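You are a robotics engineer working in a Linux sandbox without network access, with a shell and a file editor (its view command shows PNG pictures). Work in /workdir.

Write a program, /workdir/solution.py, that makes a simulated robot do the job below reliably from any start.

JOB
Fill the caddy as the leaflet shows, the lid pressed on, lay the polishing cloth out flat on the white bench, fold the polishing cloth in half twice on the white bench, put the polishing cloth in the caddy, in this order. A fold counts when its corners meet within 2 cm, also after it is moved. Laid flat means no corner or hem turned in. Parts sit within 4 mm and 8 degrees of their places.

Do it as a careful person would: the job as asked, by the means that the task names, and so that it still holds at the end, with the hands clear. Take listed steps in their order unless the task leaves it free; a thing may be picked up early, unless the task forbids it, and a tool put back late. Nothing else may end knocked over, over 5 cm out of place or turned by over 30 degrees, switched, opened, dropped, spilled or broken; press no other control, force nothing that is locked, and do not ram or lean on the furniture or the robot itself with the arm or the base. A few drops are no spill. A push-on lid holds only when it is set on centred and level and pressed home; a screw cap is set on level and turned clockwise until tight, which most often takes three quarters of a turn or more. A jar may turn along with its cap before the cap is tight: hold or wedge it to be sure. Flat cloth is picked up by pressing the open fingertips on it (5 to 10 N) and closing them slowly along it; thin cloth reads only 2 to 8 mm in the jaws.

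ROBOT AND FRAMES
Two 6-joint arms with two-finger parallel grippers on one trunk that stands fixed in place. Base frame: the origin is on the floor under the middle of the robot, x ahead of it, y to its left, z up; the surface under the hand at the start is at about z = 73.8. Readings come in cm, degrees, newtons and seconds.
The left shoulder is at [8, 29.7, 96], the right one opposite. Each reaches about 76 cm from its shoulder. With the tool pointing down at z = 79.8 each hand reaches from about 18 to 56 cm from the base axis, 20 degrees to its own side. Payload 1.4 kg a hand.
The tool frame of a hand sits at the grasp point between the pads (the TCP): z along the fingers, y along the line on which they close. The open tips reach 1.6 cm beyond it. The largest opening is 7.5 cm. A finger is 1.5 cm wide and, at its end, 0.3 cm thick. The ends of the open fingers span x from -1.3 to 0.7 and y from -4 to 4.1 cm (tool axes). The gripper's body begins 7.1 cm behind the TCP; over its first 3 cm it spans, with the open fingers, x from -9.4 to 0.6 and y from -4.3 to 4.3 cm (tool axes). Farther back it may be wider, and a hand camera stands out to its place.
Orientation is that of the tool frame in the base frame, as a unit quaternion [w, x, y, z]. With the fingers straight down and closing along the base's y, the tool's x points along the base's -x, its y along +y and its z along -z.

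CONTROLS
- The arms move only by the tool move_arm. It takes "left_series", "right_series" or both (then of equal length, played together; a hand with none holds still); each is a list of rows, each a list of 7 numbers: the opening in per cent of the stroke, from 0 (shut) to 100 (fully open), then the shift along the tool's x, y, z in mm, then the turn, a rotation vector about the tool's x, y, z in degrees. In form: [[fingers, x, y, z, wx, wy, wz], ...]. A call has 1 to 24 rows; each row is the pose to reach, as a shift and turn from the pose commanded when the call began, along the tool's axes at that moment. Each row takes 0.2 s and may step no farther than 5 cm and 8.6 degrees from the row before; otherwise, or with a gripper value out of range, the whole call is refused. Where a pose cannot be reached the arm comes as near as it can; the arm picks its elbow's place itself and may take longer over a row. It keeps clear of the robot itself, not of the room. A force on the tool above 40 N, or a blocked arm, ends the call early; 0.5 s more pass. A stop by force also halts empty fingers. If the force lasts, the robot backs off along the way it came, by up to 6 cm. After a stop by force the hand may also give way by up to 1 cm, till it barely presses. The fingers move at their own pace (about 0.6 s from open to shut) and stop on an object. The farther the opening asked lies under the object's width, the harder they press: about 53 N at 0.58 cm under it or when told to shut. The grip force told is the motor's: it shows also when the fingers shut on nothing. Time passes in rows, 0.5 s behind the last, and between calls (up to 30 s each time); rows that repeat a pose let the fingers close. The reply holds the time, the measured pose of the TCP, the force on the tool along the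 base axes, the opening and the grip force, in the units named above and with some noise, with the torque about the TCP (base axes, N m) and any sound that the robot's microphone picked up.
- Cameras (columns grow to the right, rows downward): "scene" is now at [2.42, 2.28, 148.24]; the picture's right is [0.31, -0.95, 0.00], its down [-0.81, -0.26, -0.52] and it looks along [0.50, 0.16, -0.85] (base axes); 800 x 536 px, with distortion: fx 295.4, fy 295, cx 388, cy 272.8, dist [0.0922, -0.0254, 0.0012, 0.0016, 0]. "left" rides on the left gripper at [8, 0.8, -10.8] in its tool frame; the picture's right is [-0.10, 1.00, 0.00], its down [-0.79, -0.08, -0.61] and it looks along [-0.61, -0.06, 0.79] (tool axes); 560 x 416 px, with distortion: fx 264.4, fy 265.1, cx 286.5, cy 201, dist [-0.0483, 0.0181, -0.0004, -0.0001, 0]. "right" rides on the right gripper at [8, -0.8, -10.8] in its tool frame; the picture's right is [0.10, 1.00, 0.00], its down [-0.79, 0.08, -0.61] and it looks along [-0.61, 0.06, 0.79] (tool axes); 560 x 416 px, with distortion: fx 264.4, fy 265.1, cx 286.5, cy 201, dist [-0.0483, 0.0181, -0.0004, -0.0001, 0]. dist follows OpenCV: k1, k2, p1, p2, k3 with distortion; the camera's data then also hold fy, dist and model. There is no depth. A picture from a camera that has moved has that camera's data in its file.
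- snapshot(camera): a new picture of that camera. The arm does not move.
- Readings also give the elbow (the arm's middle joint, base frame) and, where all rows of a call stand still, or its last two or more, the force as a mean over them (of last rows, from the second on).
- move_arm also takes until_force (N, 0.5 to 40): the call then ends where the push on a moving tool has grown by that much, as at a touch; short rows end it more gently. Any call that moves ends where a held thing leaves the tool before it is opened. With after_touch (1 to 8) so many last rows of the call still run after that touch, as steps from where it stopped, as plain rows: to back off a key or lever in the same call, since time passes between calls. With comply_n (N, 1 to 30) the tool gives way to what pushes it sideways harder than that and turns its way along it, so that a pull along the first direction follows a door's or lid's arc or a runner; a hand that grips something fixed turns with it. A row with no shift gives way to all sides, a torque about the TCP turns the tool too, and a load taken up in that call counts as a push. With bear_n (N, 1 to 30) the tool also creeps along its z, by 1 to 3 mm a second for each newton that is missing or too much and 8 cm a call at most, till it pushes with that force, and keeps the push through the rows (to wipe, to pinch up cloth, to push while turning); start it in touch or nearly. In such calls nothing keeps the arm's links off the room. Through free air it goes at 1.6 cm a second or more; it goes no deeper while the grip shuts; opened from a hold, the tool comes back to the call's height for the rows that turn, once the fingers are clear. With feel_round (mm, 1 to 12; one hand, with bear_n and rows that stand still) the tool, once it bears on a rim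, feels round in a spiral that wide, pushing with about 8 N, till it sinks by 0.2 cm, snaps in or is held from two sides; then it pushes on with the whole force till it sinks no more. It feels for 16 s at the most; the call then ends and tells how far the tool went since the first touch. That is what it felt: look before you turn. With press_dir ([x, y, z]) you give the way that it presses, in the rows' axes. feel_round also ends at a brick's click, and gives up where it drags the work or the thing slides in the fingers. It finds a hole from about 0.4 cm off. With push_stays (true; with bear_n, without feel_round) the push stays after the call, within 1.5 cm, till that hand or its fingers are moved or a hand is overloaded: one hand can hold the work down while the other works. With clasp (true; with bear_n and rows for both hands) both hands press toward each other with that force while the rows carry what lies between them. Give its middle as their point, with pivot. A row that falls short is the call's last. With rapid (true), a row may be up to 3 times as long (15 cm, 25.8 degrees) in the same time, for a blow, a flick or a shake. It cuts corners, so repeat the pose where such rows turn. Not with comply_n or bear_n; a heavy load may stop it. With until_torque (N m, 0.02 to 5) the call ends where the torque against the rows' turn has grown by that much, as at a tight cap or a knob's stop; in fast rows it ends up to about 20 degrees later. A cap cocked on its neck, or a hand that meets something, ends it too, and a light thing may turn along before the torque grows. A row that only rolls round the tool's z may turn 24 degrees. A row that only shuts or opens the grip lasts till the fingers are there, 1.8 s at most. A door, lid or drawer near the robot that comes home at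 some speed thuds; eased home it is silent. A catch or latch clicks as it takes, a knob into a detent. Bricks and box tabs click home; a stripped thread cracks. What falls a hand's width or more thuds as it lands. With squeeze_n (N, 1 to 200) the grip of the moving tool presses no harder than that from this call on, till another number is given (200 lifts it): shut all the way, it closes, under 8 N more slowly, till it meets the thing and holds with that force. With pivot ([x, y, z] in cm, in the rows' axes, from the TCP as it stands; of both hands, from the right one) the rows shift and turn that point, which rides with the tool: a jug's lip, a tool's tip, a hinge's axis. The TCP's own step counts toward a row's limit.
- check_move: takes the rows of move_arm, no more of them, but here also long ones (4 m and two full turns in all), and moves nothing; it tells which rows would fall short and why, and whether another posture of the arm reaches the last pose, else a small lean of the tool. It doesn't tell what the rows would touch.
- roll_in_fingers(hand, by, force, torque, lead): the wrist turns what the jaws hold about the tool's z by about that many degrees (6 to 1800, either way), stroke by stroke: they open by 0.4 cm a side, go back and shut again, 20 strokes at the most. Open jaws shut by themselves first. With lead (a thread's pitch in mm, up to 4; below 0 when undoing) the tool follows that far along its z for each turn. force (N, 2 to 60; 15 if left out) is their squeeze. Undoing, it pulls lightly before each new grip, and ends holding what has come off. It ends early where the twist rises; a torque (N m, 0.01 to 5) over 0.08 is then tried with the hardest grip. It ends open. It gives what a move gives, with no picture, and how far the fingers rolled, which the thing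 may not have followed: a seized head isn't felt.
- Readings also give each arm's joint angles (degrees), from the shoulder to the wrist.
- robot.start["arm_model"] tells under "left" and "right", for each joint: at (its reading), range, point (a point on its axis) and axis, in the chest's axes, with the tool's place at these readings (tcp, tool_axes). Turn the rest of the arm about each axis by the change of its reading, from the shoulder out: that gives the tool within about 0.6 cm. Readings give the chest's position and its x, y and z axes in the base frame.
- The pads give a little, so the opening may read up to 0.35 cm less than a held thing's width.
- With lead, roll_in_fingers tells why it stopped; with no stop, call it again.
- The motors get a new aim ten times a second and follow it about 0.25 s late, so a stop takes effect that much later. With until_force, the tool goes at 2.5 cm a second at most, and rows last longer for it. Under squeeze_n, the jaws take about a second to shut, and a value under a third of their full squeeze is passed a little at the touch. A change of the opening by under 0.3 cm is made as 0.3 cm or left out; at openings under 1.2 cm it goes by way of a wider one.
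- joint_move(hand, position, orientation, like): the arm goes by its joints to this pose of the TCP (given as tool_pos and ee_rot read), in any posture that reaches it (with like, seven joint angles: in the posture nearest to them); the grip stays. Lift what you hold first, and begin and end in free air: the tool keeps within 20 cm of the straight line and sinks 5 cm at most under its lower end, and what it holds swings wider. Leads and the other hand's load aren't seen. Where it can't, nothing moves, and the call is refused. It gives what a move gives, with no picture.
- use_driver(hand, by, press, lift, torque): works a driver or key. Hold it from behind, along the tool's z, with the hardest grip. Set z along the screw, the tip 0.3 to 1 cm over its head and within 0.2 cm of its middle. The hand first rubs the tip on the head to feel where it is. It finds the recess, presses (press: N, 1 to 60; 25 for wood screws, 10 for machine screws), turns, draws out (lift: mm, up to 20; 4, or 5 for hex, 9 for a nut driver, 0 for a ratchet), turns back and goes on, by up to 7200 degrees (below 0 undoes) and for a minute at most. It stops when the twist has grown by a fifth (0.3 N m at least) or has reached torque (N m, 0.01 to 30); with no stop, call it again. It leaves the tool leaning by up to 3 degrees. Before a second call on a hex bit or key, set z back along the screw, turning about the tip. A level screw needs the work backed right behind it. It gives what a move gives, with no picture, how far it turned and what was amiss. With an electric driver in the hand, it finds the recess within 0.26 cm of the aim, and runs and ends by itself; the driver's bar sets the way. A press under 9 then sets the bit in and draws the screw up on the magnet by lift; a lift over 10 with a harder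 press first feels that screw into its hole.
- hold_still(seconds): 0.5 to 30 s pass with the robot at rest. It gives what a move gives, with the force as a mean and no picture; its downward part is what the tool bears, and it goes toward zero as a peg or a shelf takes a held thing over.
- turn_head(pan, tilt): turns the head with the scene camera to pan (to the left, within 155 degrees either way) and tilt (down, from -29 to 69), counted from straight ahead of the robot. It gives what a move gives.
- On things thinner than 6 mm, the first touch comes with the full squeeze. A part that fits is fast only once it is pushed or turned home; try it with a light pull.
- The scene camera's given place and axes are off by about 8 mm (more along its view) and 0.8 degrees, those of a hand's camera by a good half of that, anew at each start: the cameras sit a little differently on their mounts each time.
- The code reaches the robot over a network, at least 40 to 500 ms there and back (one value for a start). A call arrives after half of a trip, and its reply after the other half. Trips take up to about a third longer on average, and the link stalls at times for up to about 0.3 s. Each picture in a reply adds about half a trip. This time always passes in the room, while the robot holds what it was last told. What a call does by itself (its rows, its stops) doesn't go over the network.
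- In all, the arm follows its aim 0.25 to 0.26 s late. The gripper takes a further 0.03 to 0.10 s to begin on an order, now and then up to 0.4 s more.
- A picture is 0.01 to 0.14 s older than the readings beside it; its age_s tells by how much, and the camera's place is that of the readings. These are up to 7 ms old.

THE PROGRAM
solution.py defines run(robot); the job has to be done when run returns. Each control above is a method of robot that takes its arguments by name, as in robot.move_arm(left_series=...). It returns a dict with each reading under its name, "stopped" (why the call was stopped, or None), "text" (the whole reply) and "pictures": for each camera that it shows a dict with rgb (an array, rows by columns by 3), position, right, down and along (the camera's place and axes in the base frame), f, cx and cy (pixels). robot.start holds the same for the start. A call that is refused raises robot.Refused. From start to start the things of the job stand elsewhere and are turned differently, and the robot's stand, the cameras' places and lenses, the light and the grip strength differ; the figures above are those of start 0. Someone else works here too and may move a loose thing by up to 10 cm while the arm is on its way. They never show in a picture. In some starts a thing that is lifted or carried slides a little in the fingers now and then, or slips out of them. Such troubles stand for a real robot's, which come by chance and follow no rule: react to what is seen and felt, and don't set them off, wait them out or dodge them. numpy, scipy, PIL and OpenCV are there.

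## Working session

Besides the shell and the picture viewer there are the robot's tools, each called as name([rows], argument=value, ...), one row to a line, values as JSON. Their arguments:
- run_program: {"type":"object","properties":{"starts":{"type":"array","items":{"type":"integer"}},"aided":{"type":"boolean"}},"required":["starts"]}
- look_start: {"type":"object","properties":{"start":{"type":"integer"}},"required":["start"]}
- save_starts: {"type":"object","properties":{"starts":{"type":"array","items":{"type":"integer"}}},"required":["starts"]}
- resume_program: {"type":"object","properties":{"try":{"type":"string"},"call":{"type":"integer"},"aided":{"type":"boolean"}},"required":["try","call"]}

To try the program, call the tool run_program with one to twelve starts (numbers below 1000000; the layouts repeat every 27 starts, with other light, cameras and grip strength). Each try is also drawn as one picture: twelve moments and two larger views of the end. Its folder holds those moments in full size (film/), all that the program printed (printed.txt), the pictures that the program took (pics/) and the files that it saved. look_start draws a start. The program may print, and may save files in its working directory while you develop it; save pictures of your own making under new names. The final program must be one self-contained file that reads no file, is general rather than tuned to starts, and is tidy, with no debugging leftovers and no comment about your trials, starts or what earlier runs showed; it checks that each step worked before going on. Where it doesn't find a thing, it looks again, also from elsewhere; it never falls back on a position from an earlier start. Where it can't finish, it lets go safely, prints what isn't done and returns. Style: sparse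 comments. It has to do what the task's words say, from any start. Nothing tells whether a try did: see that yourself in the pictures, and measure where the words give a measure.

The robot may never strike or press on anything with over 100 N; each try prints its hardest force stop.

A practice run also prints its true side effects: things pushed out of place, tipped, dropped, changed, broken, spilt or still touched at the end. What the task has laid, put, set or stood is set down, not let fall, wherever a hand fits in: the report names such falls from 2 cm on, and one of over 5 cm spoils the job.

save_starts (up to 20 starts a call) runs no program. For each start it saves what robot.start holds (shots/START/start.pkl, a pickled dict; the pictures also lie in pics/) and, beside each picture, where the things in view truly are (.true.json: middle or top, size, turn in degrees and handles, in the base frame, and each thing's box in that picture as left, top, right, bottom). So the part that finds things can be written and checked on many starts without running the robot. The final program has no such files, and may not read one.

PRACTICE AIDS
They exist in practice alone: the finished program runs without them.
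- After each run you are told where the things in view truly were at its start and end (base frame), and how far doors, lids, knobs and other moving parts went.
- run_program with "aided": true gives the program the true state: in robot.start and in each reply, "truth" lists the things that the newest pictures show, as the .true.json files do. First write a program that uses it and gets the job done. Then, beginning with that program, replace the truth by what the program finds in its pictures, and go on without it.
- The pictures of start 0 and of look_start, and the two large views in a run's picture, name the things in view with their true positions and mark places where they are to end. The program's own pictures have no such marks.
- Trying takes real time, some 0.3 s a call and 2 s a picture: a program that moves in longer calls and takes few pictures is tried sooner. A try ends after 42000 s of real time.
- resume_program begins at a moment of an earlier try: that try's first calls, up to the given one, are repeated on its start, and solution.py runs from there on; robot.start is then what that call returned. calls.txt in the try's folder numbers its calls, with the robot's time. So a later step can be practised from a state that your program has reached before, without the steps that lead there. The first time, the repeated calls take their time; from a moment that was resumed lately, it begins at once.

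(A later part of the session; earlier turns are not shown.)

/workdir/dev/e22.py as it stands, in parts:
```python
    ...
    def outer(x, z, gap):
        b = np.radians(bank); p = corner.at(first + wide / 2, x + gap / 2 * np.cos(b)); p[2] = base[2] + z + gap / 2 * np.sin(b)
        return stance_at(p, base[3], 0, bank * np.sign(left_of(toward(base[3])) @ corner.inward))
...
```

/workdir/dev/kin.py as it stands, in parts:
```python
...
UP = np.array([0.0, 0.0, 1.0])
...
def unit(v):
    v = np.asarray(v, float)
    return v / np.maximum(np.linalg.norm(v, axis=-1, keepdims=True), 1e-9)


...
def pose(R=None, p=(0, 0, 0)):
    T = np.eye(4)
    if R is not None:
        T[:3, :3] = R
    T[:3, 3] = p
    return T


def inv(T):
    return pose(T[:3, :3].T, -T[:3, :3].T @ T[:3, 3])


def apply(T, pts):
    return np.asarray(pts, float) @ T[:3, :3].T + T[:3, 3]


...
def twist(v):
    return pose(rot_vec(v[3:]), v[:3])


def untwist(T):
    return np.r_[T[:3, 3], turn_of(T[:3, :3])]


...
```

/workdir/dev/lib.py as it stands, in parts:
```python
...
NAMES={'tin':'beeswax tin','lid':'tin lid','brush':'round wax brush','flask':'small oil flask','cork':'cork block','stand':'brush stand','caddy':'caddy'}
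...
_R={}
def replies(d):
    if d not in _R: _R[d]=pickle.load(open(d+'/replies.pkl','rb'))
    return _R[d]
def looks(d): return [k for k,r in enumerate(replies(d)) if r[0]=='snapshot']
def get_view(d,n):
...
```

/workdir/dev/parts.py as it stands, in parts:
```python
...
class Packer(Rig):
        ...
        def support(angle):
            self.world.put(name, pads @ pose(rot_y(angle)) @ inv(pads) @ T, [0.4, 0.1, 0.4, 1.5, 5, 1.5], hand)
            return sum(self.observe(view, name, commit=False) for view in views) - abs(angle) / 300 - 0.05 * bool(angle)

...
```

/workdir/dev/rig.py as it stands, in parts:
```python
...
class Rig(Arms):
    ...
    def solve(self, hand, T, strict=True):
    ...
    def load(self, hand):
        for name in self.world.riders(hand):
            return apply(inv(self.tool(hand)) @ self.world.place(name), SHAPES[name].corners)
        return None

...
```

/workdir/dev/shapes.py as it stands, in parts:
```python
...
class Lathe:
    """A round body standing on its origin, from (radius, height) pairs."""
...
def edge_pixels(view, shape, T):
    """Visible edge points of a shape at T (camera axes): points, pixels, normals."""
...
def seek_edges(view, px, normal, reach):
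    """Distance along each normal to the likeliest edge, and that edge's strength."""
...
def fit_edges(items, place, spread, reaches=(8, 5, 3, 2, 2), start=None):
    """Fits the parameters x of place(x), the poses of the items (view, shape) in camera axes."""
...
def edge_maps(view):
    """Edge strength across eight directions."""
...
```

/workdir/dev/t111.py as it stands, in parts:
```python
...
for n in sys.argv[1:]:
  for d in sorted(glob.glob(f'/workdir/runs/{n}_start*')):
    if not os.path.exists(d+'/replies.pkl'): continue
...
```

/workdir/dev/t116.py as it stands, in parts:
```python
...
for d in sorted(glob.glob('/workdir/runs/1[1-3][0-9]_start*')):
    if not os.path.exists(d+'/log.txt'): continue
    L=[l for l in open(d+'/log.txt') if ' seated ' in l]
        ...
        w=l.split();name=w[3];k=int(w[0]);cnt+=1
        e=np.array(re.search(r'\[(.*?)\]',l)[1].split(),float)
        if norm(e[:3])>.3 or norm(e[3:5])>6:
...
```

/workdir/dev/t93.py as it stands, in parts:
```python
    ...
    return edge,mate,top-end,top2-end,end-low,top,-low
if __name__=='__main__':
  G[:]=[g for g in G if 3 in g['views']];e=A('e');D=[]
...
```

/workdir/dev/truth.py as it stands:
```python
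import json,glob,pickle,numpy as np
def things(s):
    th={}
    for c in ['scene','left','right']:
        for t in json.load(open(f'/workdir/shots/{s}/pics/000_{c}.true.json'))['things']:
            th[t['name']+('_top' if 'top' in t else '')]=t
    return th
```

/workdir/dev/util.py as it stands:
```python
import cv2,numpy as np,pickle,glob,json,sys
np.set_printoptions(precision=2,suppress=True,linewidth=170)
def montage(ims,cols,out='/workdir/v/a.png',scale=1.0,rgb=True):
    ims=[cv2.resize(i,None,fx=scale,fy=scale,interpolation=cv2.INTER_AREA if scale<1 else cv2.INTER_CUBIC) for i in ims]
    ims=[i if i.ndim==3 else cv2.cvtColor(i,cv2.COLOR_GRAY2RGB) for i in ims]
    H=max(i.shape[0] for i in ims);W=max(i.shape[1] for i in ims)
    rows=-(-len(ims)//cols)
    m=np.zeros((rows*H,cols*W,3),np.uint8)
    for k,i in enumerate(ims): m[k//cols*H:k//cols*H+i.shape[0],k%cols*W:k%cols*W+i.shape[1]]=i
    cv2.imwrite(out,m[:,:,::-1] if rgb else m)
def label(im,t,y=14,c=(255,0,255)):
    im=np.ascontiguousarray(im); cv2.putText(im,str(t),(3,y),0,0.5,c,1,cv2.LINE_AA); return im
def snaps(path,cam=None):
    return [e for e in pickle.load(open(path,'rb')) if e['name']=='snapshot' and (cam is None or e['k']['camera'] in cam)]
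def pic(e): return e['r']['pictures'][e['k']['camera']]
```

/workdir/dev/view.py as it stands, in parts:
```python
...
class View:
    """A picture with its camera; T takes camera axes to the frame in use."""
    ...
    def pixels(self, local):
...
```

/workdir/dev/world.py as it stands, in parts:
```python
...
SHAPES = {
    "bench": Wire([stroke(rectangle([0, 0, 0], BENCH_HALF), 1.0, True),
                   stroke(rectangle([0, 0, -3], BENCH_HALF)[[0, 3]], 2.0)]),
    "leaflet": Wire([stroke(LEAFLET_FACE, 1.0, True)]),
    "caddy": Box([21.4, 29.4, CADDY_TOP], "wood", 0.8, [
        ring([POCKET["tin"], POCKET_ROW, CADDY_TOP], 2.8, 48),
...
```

```bash
cd /workdir/dev; cat > t118.py <<'E'
from lib import *
import lib,re
np.set_printoptions(precision=2,suppress=True,linewidth=220)
name=sys.argv[1]
for d in sorted(sum((glob.glob(f'/workdir/runs/{n}_start*') for n in sys.argv[2:]),[])):
    R=replies(d);row=None
    for l in open(d+'/log.txt'):
        w=l.split()
        if len(w)<4: continue
        if w[2]=='PLAN' and w[3]==name and len(w)>8: row=[d[-3:],w[5][0],w[6]];hand=w[5];H0=None;held=False;last=None
        if row and w[2]=='at': held=True
        if row and held and w[2]=='obs' and w[4]==name and w[3]==hand:
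            k=int(w[0]);t=R[k][2].get('truth') or [];t={x['name']+('_top' if 'top' in x else ''):x for x in (t['things'] if isinstance(t,dict) else t)}
            nk=[j for j in looks(d) if j>k]
            if NAMES[name] in t and nk:
                v=R[k][2]['view'];v2=R[nk[0]][2]['view']
                H=inv(v['tools'][hand])@v['things'][name]
                if H0 is None: H0=H
                row.append('%d/%.0f'%(t[NAMES[name]]['tilt'],untwist(H@inv(H0))[4]))
        if row and (w[2]=='SLIP' or 'seated' in l):
            print(*row[:9],'..',*row[9:][-4:],'|',np.array(re.search(r'\[(.*?)\]',l)[1].split(),float)[2:5] if 'seated' in l else 'slip');row=None
    lib._R.clear()
E
python t118.py brush 136 137 138
```

```text
228 r 65 1/0 0/-0 0/-1 .. | slip
228 r 42 1/0 1/-1 2/-1 2/-2 3/-2 2/-2 .. 9/5 9/5 9/5 8/5 | slip
229 r 24 0/0 1/-1 1/-1 2/-1 2/-1 2/-1 .. 1/-2 2/-2 3/-2 0/-0 | [-0.07  1.39 -0.13]
230 r 34 2/0 2/-0 2/-0 2/-0 2/-1 2/-1 .. 3/-0 3/-0 3/-0 6/1 | [ 0.19 -2.38  1.24]
231 r 12 0/0 1/-0 2/-1 2/-1 1/-1 2/-2 .. 2/-2 0/-2 | [-0.01  0.1  -0.38]
232 l 42 1/0 1/-0 1/-1 1/-1 2/-1 1/-2 .. 1/-2 1/-2 1/-2 1/-2 | [-0.05  0.76  0.53]
233 r 12 0/0 1/-0 1/-0 1/-0 1/-0 1/-1 .. 1/-0 0/-1 | [-0.04  0.25 -0.95]
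234 r 57 1/0 0/-1 2/-1 2/-2 3/-2 3/-3 .. 1/-3 3/-2 3/-3 3/-3 | slip
234 r 49 1/0 2/-1 1/-2 2/-2 3/-3 3/-3 .. 3/-3 2/-3 4/-3 7/-2 | [ 0.47 -1.67  1.  ]
234 r 57 5/0 3/-0 4/-0 4/-0 4/0 3/0 .. 5/0 6/1 6/1 0/3 | [ 0.07 -0.01  0.  ]
235 r 34 1/0 1/-1 2/-1 2/-1 2/-1 1/-1 .. 5/-2 5/-2 5/-2 0/-2 | [-0.04  0.87 -1.28]
236 r 42 1/0 1/-1 2/-2 2/-2 2/-2 2/-2 .. 3/-2 3/-2 4/-2 0/0 | [ 0.15  0.14 -0.31]
237 r 34 1/0 1/-1 2/-2 2/-2 2/-2 7/0 .. | [0.4  1.42 2.6 ]
237 r 0 6/0 4/-0 3/1 3/1 0/1 .. | [-0.02 -0.31 -0.63]
238 r 0 2/0 2/-1 2/-2 2/-2 2/-2 2/-2 .. 3/-3 0/-2 | [-0.02 -0.36 -0.84]
239 r 24 1/0 1/-0 1/-1 1/-0 1/-0 1/-0 .. 0/-0 | [ 0.02  0.77 -1.22]
240 r 34 1/0 2/-1 1/-2 2/-2 2/-2 2/-2 .. 3/-1 4/-1 4/-1 0/-0 | [ 0.09  0.38 -0.95]
241 r 42 1/0 2/-1 1/-2 2/-2 2/-2 4/-2 .. 7/0 | [ 0.39 -2.86  0.02]
241 r 49 5/0 2/-0 3/-0 3/0 3/0 3/0 .. 4/0 4/1 5/1 0/3 | [0.1  0.37 0.05]
242 r 12 2/0 2/-1 3/-2 3/-2 9/-9 9/-9 .. 11/-11 11/-10 11/-11 11/-10 | slip
242 r 0 1/0 1/0 1/-1 2/-1 1/-1 1/-2 .. 1/-2 1/-2 2/-2 0/-2 | [ 0.01  0.87 -0.51]
243 r 24 0/0 1/-1 1/-2 2/-2 3/-3 3/-3 .. 3/-3 0/-4 | [-0.04  2.36 -1.73]
244 r 49 1/0 1/-1 2/-2 2/-2 3/-3 3/-3 .. 3/-3 3/-3 4/-3 6/-0 | [0.25 3.4  4.36]
245 r 12 0/0 1/-1 2/-2 1/-2 2/-2 2/-2 .. 0/-2 | [-0.02 -0.44 -0.12]
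246 r 0 1/0 5/-1 5/-1 0/-7 1/-9 .. | slip
246 r 0 1/0 1/-1 2/-2 2/-2 0/-2 .. | [-0.02  0.01 -0.73]
247 r 12 0/0 1/-1 1/-1 2/-1 1/-1 1/-1 .. 0/-1 | [-0.06  2.37 -2.11]
248 r 12 1/0 0/-1 1/-1 1/-1 1/-2 2/-2 .. 2/-2 2/-2 0/-1 | [-0.   -0.49 -0.15]
249 r 24 .. | slip
249 r 12 1/0 1/-1 1/-1 2/-1 2/-1 2/-1 .. 0/-1 | [-0.02  0.46  0.32]
250 r 65 1/0 1/-0 0/-0 1/-1 .. | slip
250 r 34 1/0 1/-1 2/-2 2/-2 3/-2 3/-2 .. 7/-1 | [ 0.19 -2.21  1.26]
251 r 34 1/0 1/-0 1/-0 1/0 4/0 7/-0 .. 4/6 4/6 4/7 1/7 | [0.32 1.99 2.37]
242 r 12 1/0 1/-0 2/-1 2/-2 2/-2 2/-2 .. 0/-1 | [-0.01 -0.29 -0.62]
252 r 34 0/0 1/-1 2/-2 2/-2 2/-2 2/-2 .. 3/-2 3/-2 3/-2 6/-1 | [ 0.18 -2.72  0.68]
253 r 12 1/0 0/-1 1/-1 2/-1 2/-1 2/-1 .. 2/-2 0/-2 | [-0.02 -0.04 -0.37]
254 r 24 2/0 0/-1 2/-1 2/-2 2/-3 3/-3 .. 3/-3 0/-3 | [-0.02  0.14 -0.88]
255 r 61 1/0 0/-1 2/-2 3/-2 .. | slip
255 r 42 1/0 1/-1 2/-1 2/-1 2/-2 2/-2 .. 4/-2 5/-2 5/-3 7/-2 | [ 0.44 -1.29  1.5 ]
255 r 42 6/0 3/-0 3/-1 3/-1 3/-1 3/-1 .. 10/-1 10/-1 10/-1 11/-1 | slip
256 r 24 0/0 1/-1 2/-1 2/-1 2/-1 2/-2 .. 0/-2 | [ 0.01  0.68 -0.82]
257 r 34 0/0 1/-1 2/-2 2/-2 2/-2 2/-2 .. 2/-2 2/-1 2/-2 0/0 | [ 0.09  0.94 -1.02]
258 r 12 1/0 0/-1 2/-1 1/-1 2/-2 2/-2 .. 2/-2 2/-2 2/-2 0/-2 | [-0.03  0.45 -0.86]
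259 l 49 1/0 1/-0 1/-1 1/-1 1/-1 1/-1 .. 4/-2 4/-2 4/-2 6/-1 | [0.24 2.17 0.53]
261 r 12 1/0 1/-1 1/-1 1/-2 2/-2 0/-2 .. | [-0.03 -0.33 -0.79]
262 r 34 1/0 1/-1 2/-1 2/-1 2/-2 2/-2 .. 2/-2 2/-2 2/-2 0/-1 | [-0.02  0.46 -1.07]
```

```bash
cd /workdir/dev; sed -n 18,34p world.py; sed -n 44,72p shapes.py; sed -n '/def loosen/,/def observe_all/p' world.py; cat > t119.py <<'E'
from lib import *
import lib,re
S=[]
for name in ('brush','flask'):
 for d in sorted(glob.glob('/workdir/runs/13[678]_start*')):
    R=replies(d);row=None
    for l in open(d+'/log.txt'):
        w=l.split()
        if len(w)<4: continue
        if w[2]=='PLAN' and w[3]==name and len(w)>8: row=dict(name=name,id=d[-12:],hand=w[5],tilt=int(w[6]),views=[]);S.append(row);held=False
        if row and w[2]=='at': held=True
        if row and w[2]=='obs' and w[4]==name and w[3]==row['hand'] and len(row['views'])<7:
            v=get_view(d,int(w[0]));v.held=held;v.smooth=None
            if not row['views'] or row['views'][-1]['n']!=v.n: row['views'].append(v.__dict__)
        if row and (w[2]=='SLIP' or 'seated' in l or ' in ' in l): row=None
    lib._R.clear()
pickle.dump(S,open('/tmp/br.pkl','wb'))
E
python t119.py; cat > t120.py <<'E'
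from lib import *
S=pickle.load(open('/tmp/br.pkl','rb'))
def mk(x):
    v=View.__new__(View);v.__dict__.update(x);v.smooth=cv2.GaussianBlur(v.rgb.astype(np.float32),(0,0),.6);return v
if __name__=='__main__':
  ims=[]
  for r in [r for r in S if r['name']=='brush' and len(r['views'])>5 and r['id'][-3:] in('244','250','243','238')][:4]:
    v=mk(r['views'][5]);T=inv(v.T)@v.info['things']['brush']
    im=v.rgb.copy();im[~v.clear]=im[~v.clear]//2+[0,0,60]
    im=cv2.resize(im,None,fx=2.5,fy=2.5,interpolation=cv2.INTER_CUBIC)
    _,px,_=edge_pixels(v,SHAPES['brush'],T)
    for p in px: cv2.circle(im,tuple(int(x) for x in (p+.5)*2.5),1,(0,255,0),-1)
    c=((px.min(0)+px.max(0))/2*2.5);ims.append(label(cv2.getRectSubPix(im,(380,560),(float(c[0]),float(c[1]))),r['id']+' %d'%r['tilt']))
  montage(ims,4,scale=1)
E
python t120.py
```

```text
        ring([POCKET["brush"], POCKET_ROW, CADDY_TOP], 0.99, 28),
        ring([POCKET["flask"], POCKET_ROW, CADDY_TOP], 1.7, 36),
        stroke(rectangle([POCKET["cork"], POCKET_ROW, CADDY_TOP], [1.95, 2.65]), 0.4, True),
        stroke(rectangle([0, TRAY_MIDDLE[1], CADDY_TOP], [TRAY_HALF] * 2), 1.0, True)]),
    "stand": Box([5.0, 5.0, 2.4], "olive", top=[ring([0, 0, 2.4], 1.05, 16)]),
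    "tin": Lathe([(2.68, 0), (2.7, 0.45), (2.7, 3.1), (2.68, 4.32)], [1, 2, 3], "- green - yellow"),
    "lid": Lathe([(2.94, 0), (2.94, 0.95), (2.84, 1.08)], [0, 2], "green - green"),
    "brush": Lathe([(0.85, 0), (0.85, 4.4), (1.02, 5.8), (1.12, 5.85), (1.16, 7.9), (1.5, 10.7), (1.0, 11)],
                   [0, 2], "red red - - bristle - bristle"),
    "flask": Lathe([(1.55, 0), (1.57, 2.5), (1.57, 5.1), (1.55, 5.7), (0.95, 6.9), (1.0, 6.95), (1.0, 8.3)],
                   [0, 1, 2, 6], "brown pale - brown - black black"),
    "cork": Box([3.5, 4.9, 4.75], "wood"),
}


class World:
    """Kalman filter over the cameras' and joints' errors and the places of the things."""
            round_ = ring([0, 0, 0], 1, 10)[0]
            P = np.vstack([round_ * (r0 + t * (r1 - r0)) + UP * (z0 + t * (z1 - z0)) for t in (0.3, 0.7)])
            out.append((colour, P, np.tile(unit(round_ * (z1 - z0) + UP * (r0 - r1)), (2, 1))))
        top = np.vstack([ring(UP * self.height, self.profile[-1, 0] * t, 8)[0] for t in (0.35, 0.78)])
        return [b for b in out + [(self.colours[-1], top, np.tile(UP, (16, 1)))] if b[0] != "-"]

    def width(self, z):
        return 2 * np.interp(z, self.profile[:, 1], self.profile[:, 0])

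    def distance(self, p):
        out = norm(p[..., :2]) - self.width(p[..., 2]) / 2
        over = np.abs(p[..., 2] - self.height / 2) - self.height / 2
        return np.hypot(np.maximum(out, 0), np.maximum(over, 0)) + np.minimum(np.maximum(out, over), 0)

    def edges(self, eye):
        parts = [ring([0, 0, z], r, int(12 + 10 * r)) for r, z in self.profile[self.rims]]
        for (r0, z0), (r1, z1) in zip(self.profile, self.profile[1:]):
            c = (r0 + (r1 - r0) / (z1 - z0) * (eye[2] - z0)) / max(norm(eye[:2]), 1e-6)
            if z1 - z0 > 0.25 and abs(c) < 1:
                for side in (-1, 1):
                    d = toward(heading(eye) + side * np.degrees(np.arccos(c)))
                    parts.append(stroke([d * r0 + UP * z0, d * r1 + UP * z1], 0.25))
        P, D = joined(parts)
        way = P[:, None] + unit(eye - P)[:, None] * np.geomspace(0.15, 10, 18)[:, None]
        seen = self.distance(way).min(1) > -0.03
        return P[seen], D[seen]


class Box:
    def loosen(self, key, spread):
        s = self.slot[key]
        self.P[s, s] += np.diag(np.square(spread))

    def put(self, name, T, spread=(0.6, 0.6, 0, 0, 0, 5), on=None):
        """Notes a thing at T; it rests on the bench, or goes with another thing or a hand."""
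        self.on[name] = on
        self.rest[name] = inv(self.carrier(on, self.x)) @ T
        self.reset(name, np.zeros(6), spread)

    def forget(self, name):
        self.rest.pop(name, None)
        self.on.pop(name, None)

    def riders(self, carrier):
        return [name for name, on in self.on.items() if on == carrier]

    @property
    def level(self):
        return self.x[self.slot["bench"]][3]

    def carrier(self, on, x):
        if on in HANDS:
            return self.tool(on, self.q[on], x)
        return self.place(on, x) if on else pose(p=UP * x[self.slot["bench"]][3])

    def place(self, name, x=None):
        x = self.x if x is None else x
        a = x[self.slot[name]]
        if name == "bench":
            return pose(rot_z(a[2]), a[[0, 1, 3]])
        rest = self.rest[name]
        return self.carrier(self.on[name], x) @ pose(rot_vec(a[3:]) @ rest[:3, :3], rest[:3, 3] + a[:3])

    def mount(self, hand, x=None):
        return self.mounts[hand] @ twist((self.x if x is None else x)[self.slot[hand, "mount"]])

    def kinship(self, hand, q):
        return np.exp(-(norm(q - self.seen_from[hand]) / 45) ** 2)

    def joint_error(self, hand, q, x=None):
        x = self.x if x is None else x
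        return x[self.slot[hand, "joints"]] + self.kinship(hand, q) * x[self.slot[hand, "play"]]

    def tool(self, hand, q, x=None):
        return fk(hand, q + self.joint_error(hand, q, x))

    def arm_moved(self, hand, q):
        keep = self.kinship(hand, q) * (0.85 if norm(q - self.seen_from[hand]) > 0.3 else 1)
        s = self.slot[hand, "play"]
        self.x[s] *= keep
        self.P[s] *= keep
        self.P[:, s] *= keep
        self.loosen((hand, "play"), self.PLAY * np.sqrt(1 - keep ** 2))
        self.seen_from[hand] = q

    def camera(self, view, x=None):
        x = self.x if x is None else x
        if view.hand is None:
            return view.told @ twist(x[self.slot["head"]])
        return self.tool(view.hand, view.q, x) @ self.mount(view.hand, x)

    def keys_of(self, view):
        return ["head"] if view.hand is None else [(view.hand, k) for k in ("joints", "play", "mount")]

    def slope(self, measure, keys):
        H = np.zeros((len(measure(self.x)), len(self.x)))
        here = measure(self.x)
        for i in np.concatenate([np.arange(len(self.x))[self.slot[k]] for k in keys]):
            x = self.x.copy()
            x[i] += 0.01
            H[:, i] = (measure(x) - here) / 0.01
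        return H

    def learn(self, miss, keys, noise):
        """Corrects the state so that miss(x) comes near zero; refuses what is too unlikely."""
        H = self.slope(miss, keys)
        S = H @ self.P @ H.T + np.diag(np.square(noise))
        r = miss(self.x)
        if r @ np.linalg.solve(S, r) > 20:
            return False
        gain = self.P @ H.T @ np.linalg.inv(S)
        self.x, self.P = self.x - gain @ r, self.P - gain @ S @ gain.T
        return True

    def match(self, view, shape, relative, keys, need, noise, commit=True):
        """Fits the shape, seen at relative(x), and learns from it. Gives the share of edges found."""
        T0 = relative(self.x)
        back = inv(T0)
        H = self.slope(lambda x: untwist(back @ relative(x)), keys)
        L = np.linalg.cholesky(H @ self.P @ H.T + np.diag(np.square(noise)))
        fit = locate(view, shape, lambda y: T0 @ twist(L @ y), 6)
        if fit is None or fit.x @ fit.x > 36:
            return 0.0
        if commit and fit.support[0] >= need:
            gain = np.linalg.solve(L, H @ self.P).T
            self.x = self.x + gain @ fit.x
            self.P = self.P - gain @ (np.eye(6) - np.linalg.inv(np.eye(6) + fit.information / 3)) @ gain.T
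            view.T = self.camera(view)
        return fit.support[0]

    def observe(self, view, name, need=0.5, commit=True):
        far = norm(self.place(name)[:3, 3] - view.T[:3, 3])
        on = self.on.get(name)
        lean = {"bench": 0.1, "caddy": 0.12, "leaflet": 1.5}.get(name, 0.2 if on else 0.6)
        noise = [0.02 + (0.006 if name == "leaflet" else 0.0012) * far] * 3 + [lean] * 3
        shape = SHAPES[name]
        if on and name in POCKET:
            foot = (inv(self.place("caddy")) @ self.place(name))[:3, 3] - [POCKET[name], POCKET_ROW, CADDY_TOP]
            shape = Sunk(shape, -foot[2]) if norm(foot[:2]) < 1 and foot[2] < -0.2 else shape
        keys = self.keys_of(view) + ["bench", name] + ["caddy"] * (on == "caddy")
        return self.match(view, shape, lambda x: inv(self.camera(view, x)) @ self.place(name, x),
                          keys, need, noise, commit)

    def observe_all(self, view):
```

View /workdir/v/a.png

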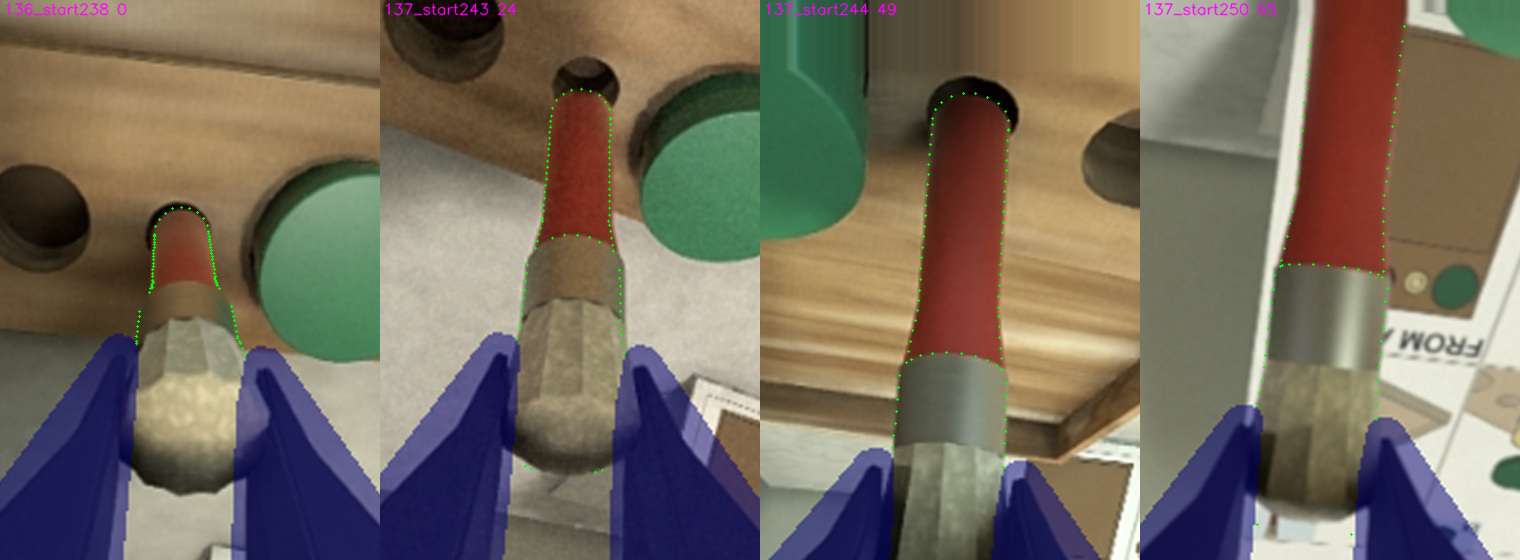

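```bash
cd /workdir/dev; sed -n '/^def edge_pixels/,/^def seek_edges/p' shapes.py; cat > t121.py <<'E'
from t120 import *
np.set_printoptions(precision=3,suppress=True,linewidth=220)
name=sys.argv[1]
V=[]
for r in S:
    if r['name']!=name: continue
    H0=None
    for x in r['views']:
        if not x['held']: continue
        H=inv(x['info']['tools'][r['hand']])@x['info']['things'][name]
        if H0 is None: H0=H;t0=x['truth'].get(NAMES[name],{}).get('tilt',0);c=0
        c+=1
        if t0<3 and c<4 and abs(untwist(H@inv(H0))[4])<4 and x['truth'].get(NAMES[name],{}).get('tilt',0)<4:
            v=mk(x);edge_maps(v);V.append((v,inv(v.T)@v.info['tools'][r['hand']]@H0,r['tilt']))
print(len(V))
sh=SHAPES[name]
if name=='brush':
    p0=np.array([.85,.85,.85,4.4,1.02,5.8,1.12,1.16,0.,1.5,7.9])
    def make(p): return Lathe([(p[0],p[8]),(p[1],2.2),(p[2],p[3]),(p[4],p[5]),(p[6],p[5]+.05),(p[7],p[10]),(p[9],10.7),(1.0,11)],[0,3],'red red red - - bristle - bristle')
else:
    p0=np.array([1.55,1.57,2.5,1.57,5.1,1.55,5.7,0.,1.0,8.3])
    def make(p): return Lathe([(p[0],p[7]),(p[1],p[2]),(p[3],p[4]),(p[5],p[6]),(0.95,6.9),(p[8],6.95),(p[8],p[9])],[0,1,2,6],"brown pale - brown - black black")
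spread=np.array([.25,.25,.2,.7,.7])
def place(T,x): return T@pose(p=UP*8)@twist(np.r_[x,0])@pose(p=-UP*8)
p=p0.copy()
for it in range(4):
    shape=make(p);A=np.eye(len(p))/.3**2;b=A@(p0-p);X=[];sup=[]
    others=[make(p+.01*e) for e in np.eye(len(p))]
    for v,T,tilt in V:
        f=fit_edges([(v,shape)],lambda x:[place(T,x)],spread);X.append(f.x);sup.append(f.support[0])
        if f.support[0]<.5: continue
        P,px,n=edge_pixels(v,shape,place(T,f.x));d,s=seek_edges(v,px,n,3);w=np.clip((s-.04)/.12,0,1)/(1+(d/1.2)**2)**2
        def res(Q,x): return ((v.pixels(apply(place(T,x),Q))-px)*n).sum(1)
        u=np.interp(P[:,2],shape.profile[:,1],np.arange(len(shape.profile)));k=np.arange(len(shape.profile))
        Jp=np.column_stack([res(unit(P*[1,1,0])*np.interp(u,k,o.profile[:,0])[:,None]+np.outer(np.interp(u,k,o.profile[:,1]),UP),f.x)/.01 for o in others])
        Jx=np.column_stack([res(P,f.x+.01*e)/.01 for e in np.eye(5)])
        W=w[:,None]/6;Axx=Jx.T@(W*Jx)+np.diag(spread**-2.);Axp=Jx.T@(W*Jp);bx=Jx.T@(W[:,0]*d)-f.x/spread**2
        A+=Jp.T@(W*Jp)-Axp.T@np.linalg.solve(Axx,Axp);b+=Jp.T@(W[:,0]*d)-Axp.T@np.linalg.solve(Axx,bx)
    p=p+np.linalg.solve(A,b);print(np.mean(sup),p)
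E
python t121.py brush; python t121.py flask
```

```text
def edge_pixels(view, shape, T):
    """Visible edge points of a shape at T (camera axes): points, pixels, normals."""
    P, D = shape.edges(inv(T)[:3, 3])
    local = apply(T, P)
    px = view.pixels(local)
    along = unit(view.pixels(apply(T, P + 0.02 * D)) - px)
    seen = view.shows(px) & (local[:, 2] > 1)
    return P[seen], px[seen], np.c_[-along[seen, 1], along[seen, 0]]


def seek_edges(view, px, normal, reach):
121
0.7887545 [0.847 0.851 0.859 4.437 1.062 5.916 1.158 1.173 0.152 1.512 7.93 ]
0.86495924 [0.848 0.853 0.864 4.482 1.091 5.963 1.17  1.183 0.201 1.458 7.883]
0.87044865 [0.849 0.853 0.865 4.519 1.107 5.995 1.173 1.185 0.233 1.406 7.808]
0.87196857 [0.85  0.853 0.865 4.566 1.121 6.024 1.173 1.185 0.262 1.357 7.754]
99
0.7078787967412159 [1.539 1.582 2.595 1.603 5.109 1.589 5.715 0.094 1.012 8.338]
0.7780056084045256 [1.537 1.594 2.62  1.61  5.082 1.625 5.678 0.108 1.022 8.339]
0.7988797787464026 [1.536 1.6   2.632 1.612 5.074 1.641 5.654 0.114 1.027 8.339]
0.7996511832632199 [1.537 1.603 2.638 1.61  5.073 1.658 5.63  0.121 1.028 8.34 ]
```

```bash
cd /workdir/dev; sed -n 1,60p world.py; cat opt.py; wc -l kin.py view.py shapes.py body.py world.py find.py rig.py parts.py outline.py hands.py cloth.py job.py
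```

```text
# ---------------------------------------------------------------- the things of the job

CADDY_TOP, CADDY_FLOOR = 3.0, 0.6
POCKET_ROW, POCKET_DEPTH = 10.8, CADDY_TOP - CADDY_FLOOR
POCKET = {"tin": -7.2, "brush": -2.0, "flask": 2.5, "cork": 7.91}
TRAY_MIDDLE, TRAY_HALF = np.array([0.0, -4.0, CADDY_FLOOR]), 10.0
BENCH_HALF = np.array([34.8, 48.2])
LEAFLET_FACE = np.array([[0, -21, 0.2], [14.3, -21, 26.5], [14.3, 21, 26.5], [0, 21, 0.2]])
PARTS = ("tin", "lid", "brush", "flask", "cork")
SHAPES = {
    "bench": Wire([stroke(rectangle([0, 0, 0], BENCH_HALF), 1.0, True),
                   stroke(rectangle([0, 0, -3], BENCH_HALF)[[0, 3]], 2.0)]),
    "leaflet": Wire([stroke(LEAFLET_FACE, 1.0, True)]),
    "caddy": Box([21.4, 29.4, CADDY_TOP], "wood", 0.8, [
        ring([POCKET["tin"], POCKET_ROW, CADDY_TOP], 2.8, 48),
        ring([POCKET["brush"], POCKET_ROW, CADDY_TOP], 0.99, 28),
        ring([POCKET["flask"], POCKET_ROW, CADDY_TOP], 1.7, 36),
        stroke(rectangle([POCKET["cork"], POCKET_ROW, CADDY_TOP], [1.95, 2.65]), 0.4, True),
        stroke(rectangle([0, TRAY_MIDDLE[1], CADDY_TOP], [TRAY_HALF] * 2), 1.0, True)]),
    "stand": Box([5.0, 5.0, 2.4], "olive", top=[ring([0, 0, 2.4], 1.05, 16)]),
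    "tin": Lathe([(2.68, 0), (2.7, 0.45), (2.7, 3.1), (2.68, 4.32)], [1, 2, 3], "- green - yellow"),
    "lid": Lathe([(2.94, 0), (2.94, 0.95), (2.84, 1.08)], [0, 2], "green - green"),
    "brush": Lathe([(0.85, 0), (0.85, 4.4), (1.02, 5.8), (1.12, 5.85), (1.16, 7.9), (1.5, 10.7), (1.0, 11)],
                   [0, 2], "red red - - bristle - bristle"),
    "flask": Lathe([(1.55, 0), (1.57, 2.5), (1.57, 5.1), (1.55, 5.7), (0.95, 6.9), (1.0, 6.95), (1.0, 8.3)],
                   [0, 1, 2, 6], "brown pale - brown - black black"),
    "cork": Box([3.5, 4.9, 4.75], "wood"),
}


class World:
    """Kalman filter over the cameras' and joints' errors and the places of the things."""

    PLAY = np.array([0.14, 0.14, 0.2, 0.25, 0.2, 0.2])

    def __init__(self, mounts):
        self.mounts = mounts
        self.x, self.P, self.slot = np.zeros(0), np.zeros((0, 0)), {}
        self.rest, self.on, self.q = {}, {}, {}
        self.seen_from = {hand: np.zeros(6) for hand in HANDS}
        self.reset("head", np.zeros(6), [0.5, 0.5, 0.8, 0.55, 0.55, 0.55])
        for hand in HANDS:
            self.reset((hand, "joints"), np.zeros(6), [0.9, 1.3, 1.6, 2.8, 2.2, 2.6])
            self.reset((hand, "play"), np.zeros(6), self.PLAY)
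            self.reset((hand, "mount"), np.zeros(6), [0.3, 0.3, 0.5, 0.3, 0.3, 0.3])

    def reset(self, key, value, spread):
        if key not in self.slot:
            self.slot[key] = slice(len(self.x), len(self.x) + len(value))
            self.x, self.P = np.pad(self.x, (0, len(value))), np.pad(self.P, (0, len(value)))
        s = self.slot[key]
        self.x[s], self.P[s], self.P[:, s] = value, 0, 0
        self.loosen(key, spread)

    def loosen(self, key, spread):
        s = self.slot[key]
        self.P[s, s] += np.diag(np.square(spread))

MAXN = 60; DOWN = 1; LIMIT = 6600
   163 kin.py
    54 view.py
   254 shapes.py
   195 body.py
   182 world.py
   186 find.py
   261 rig.py
   527 parts.py
   272 outline.py
   325 hands.py
   768 cloth.py
    26 job.py
  3213 total
```

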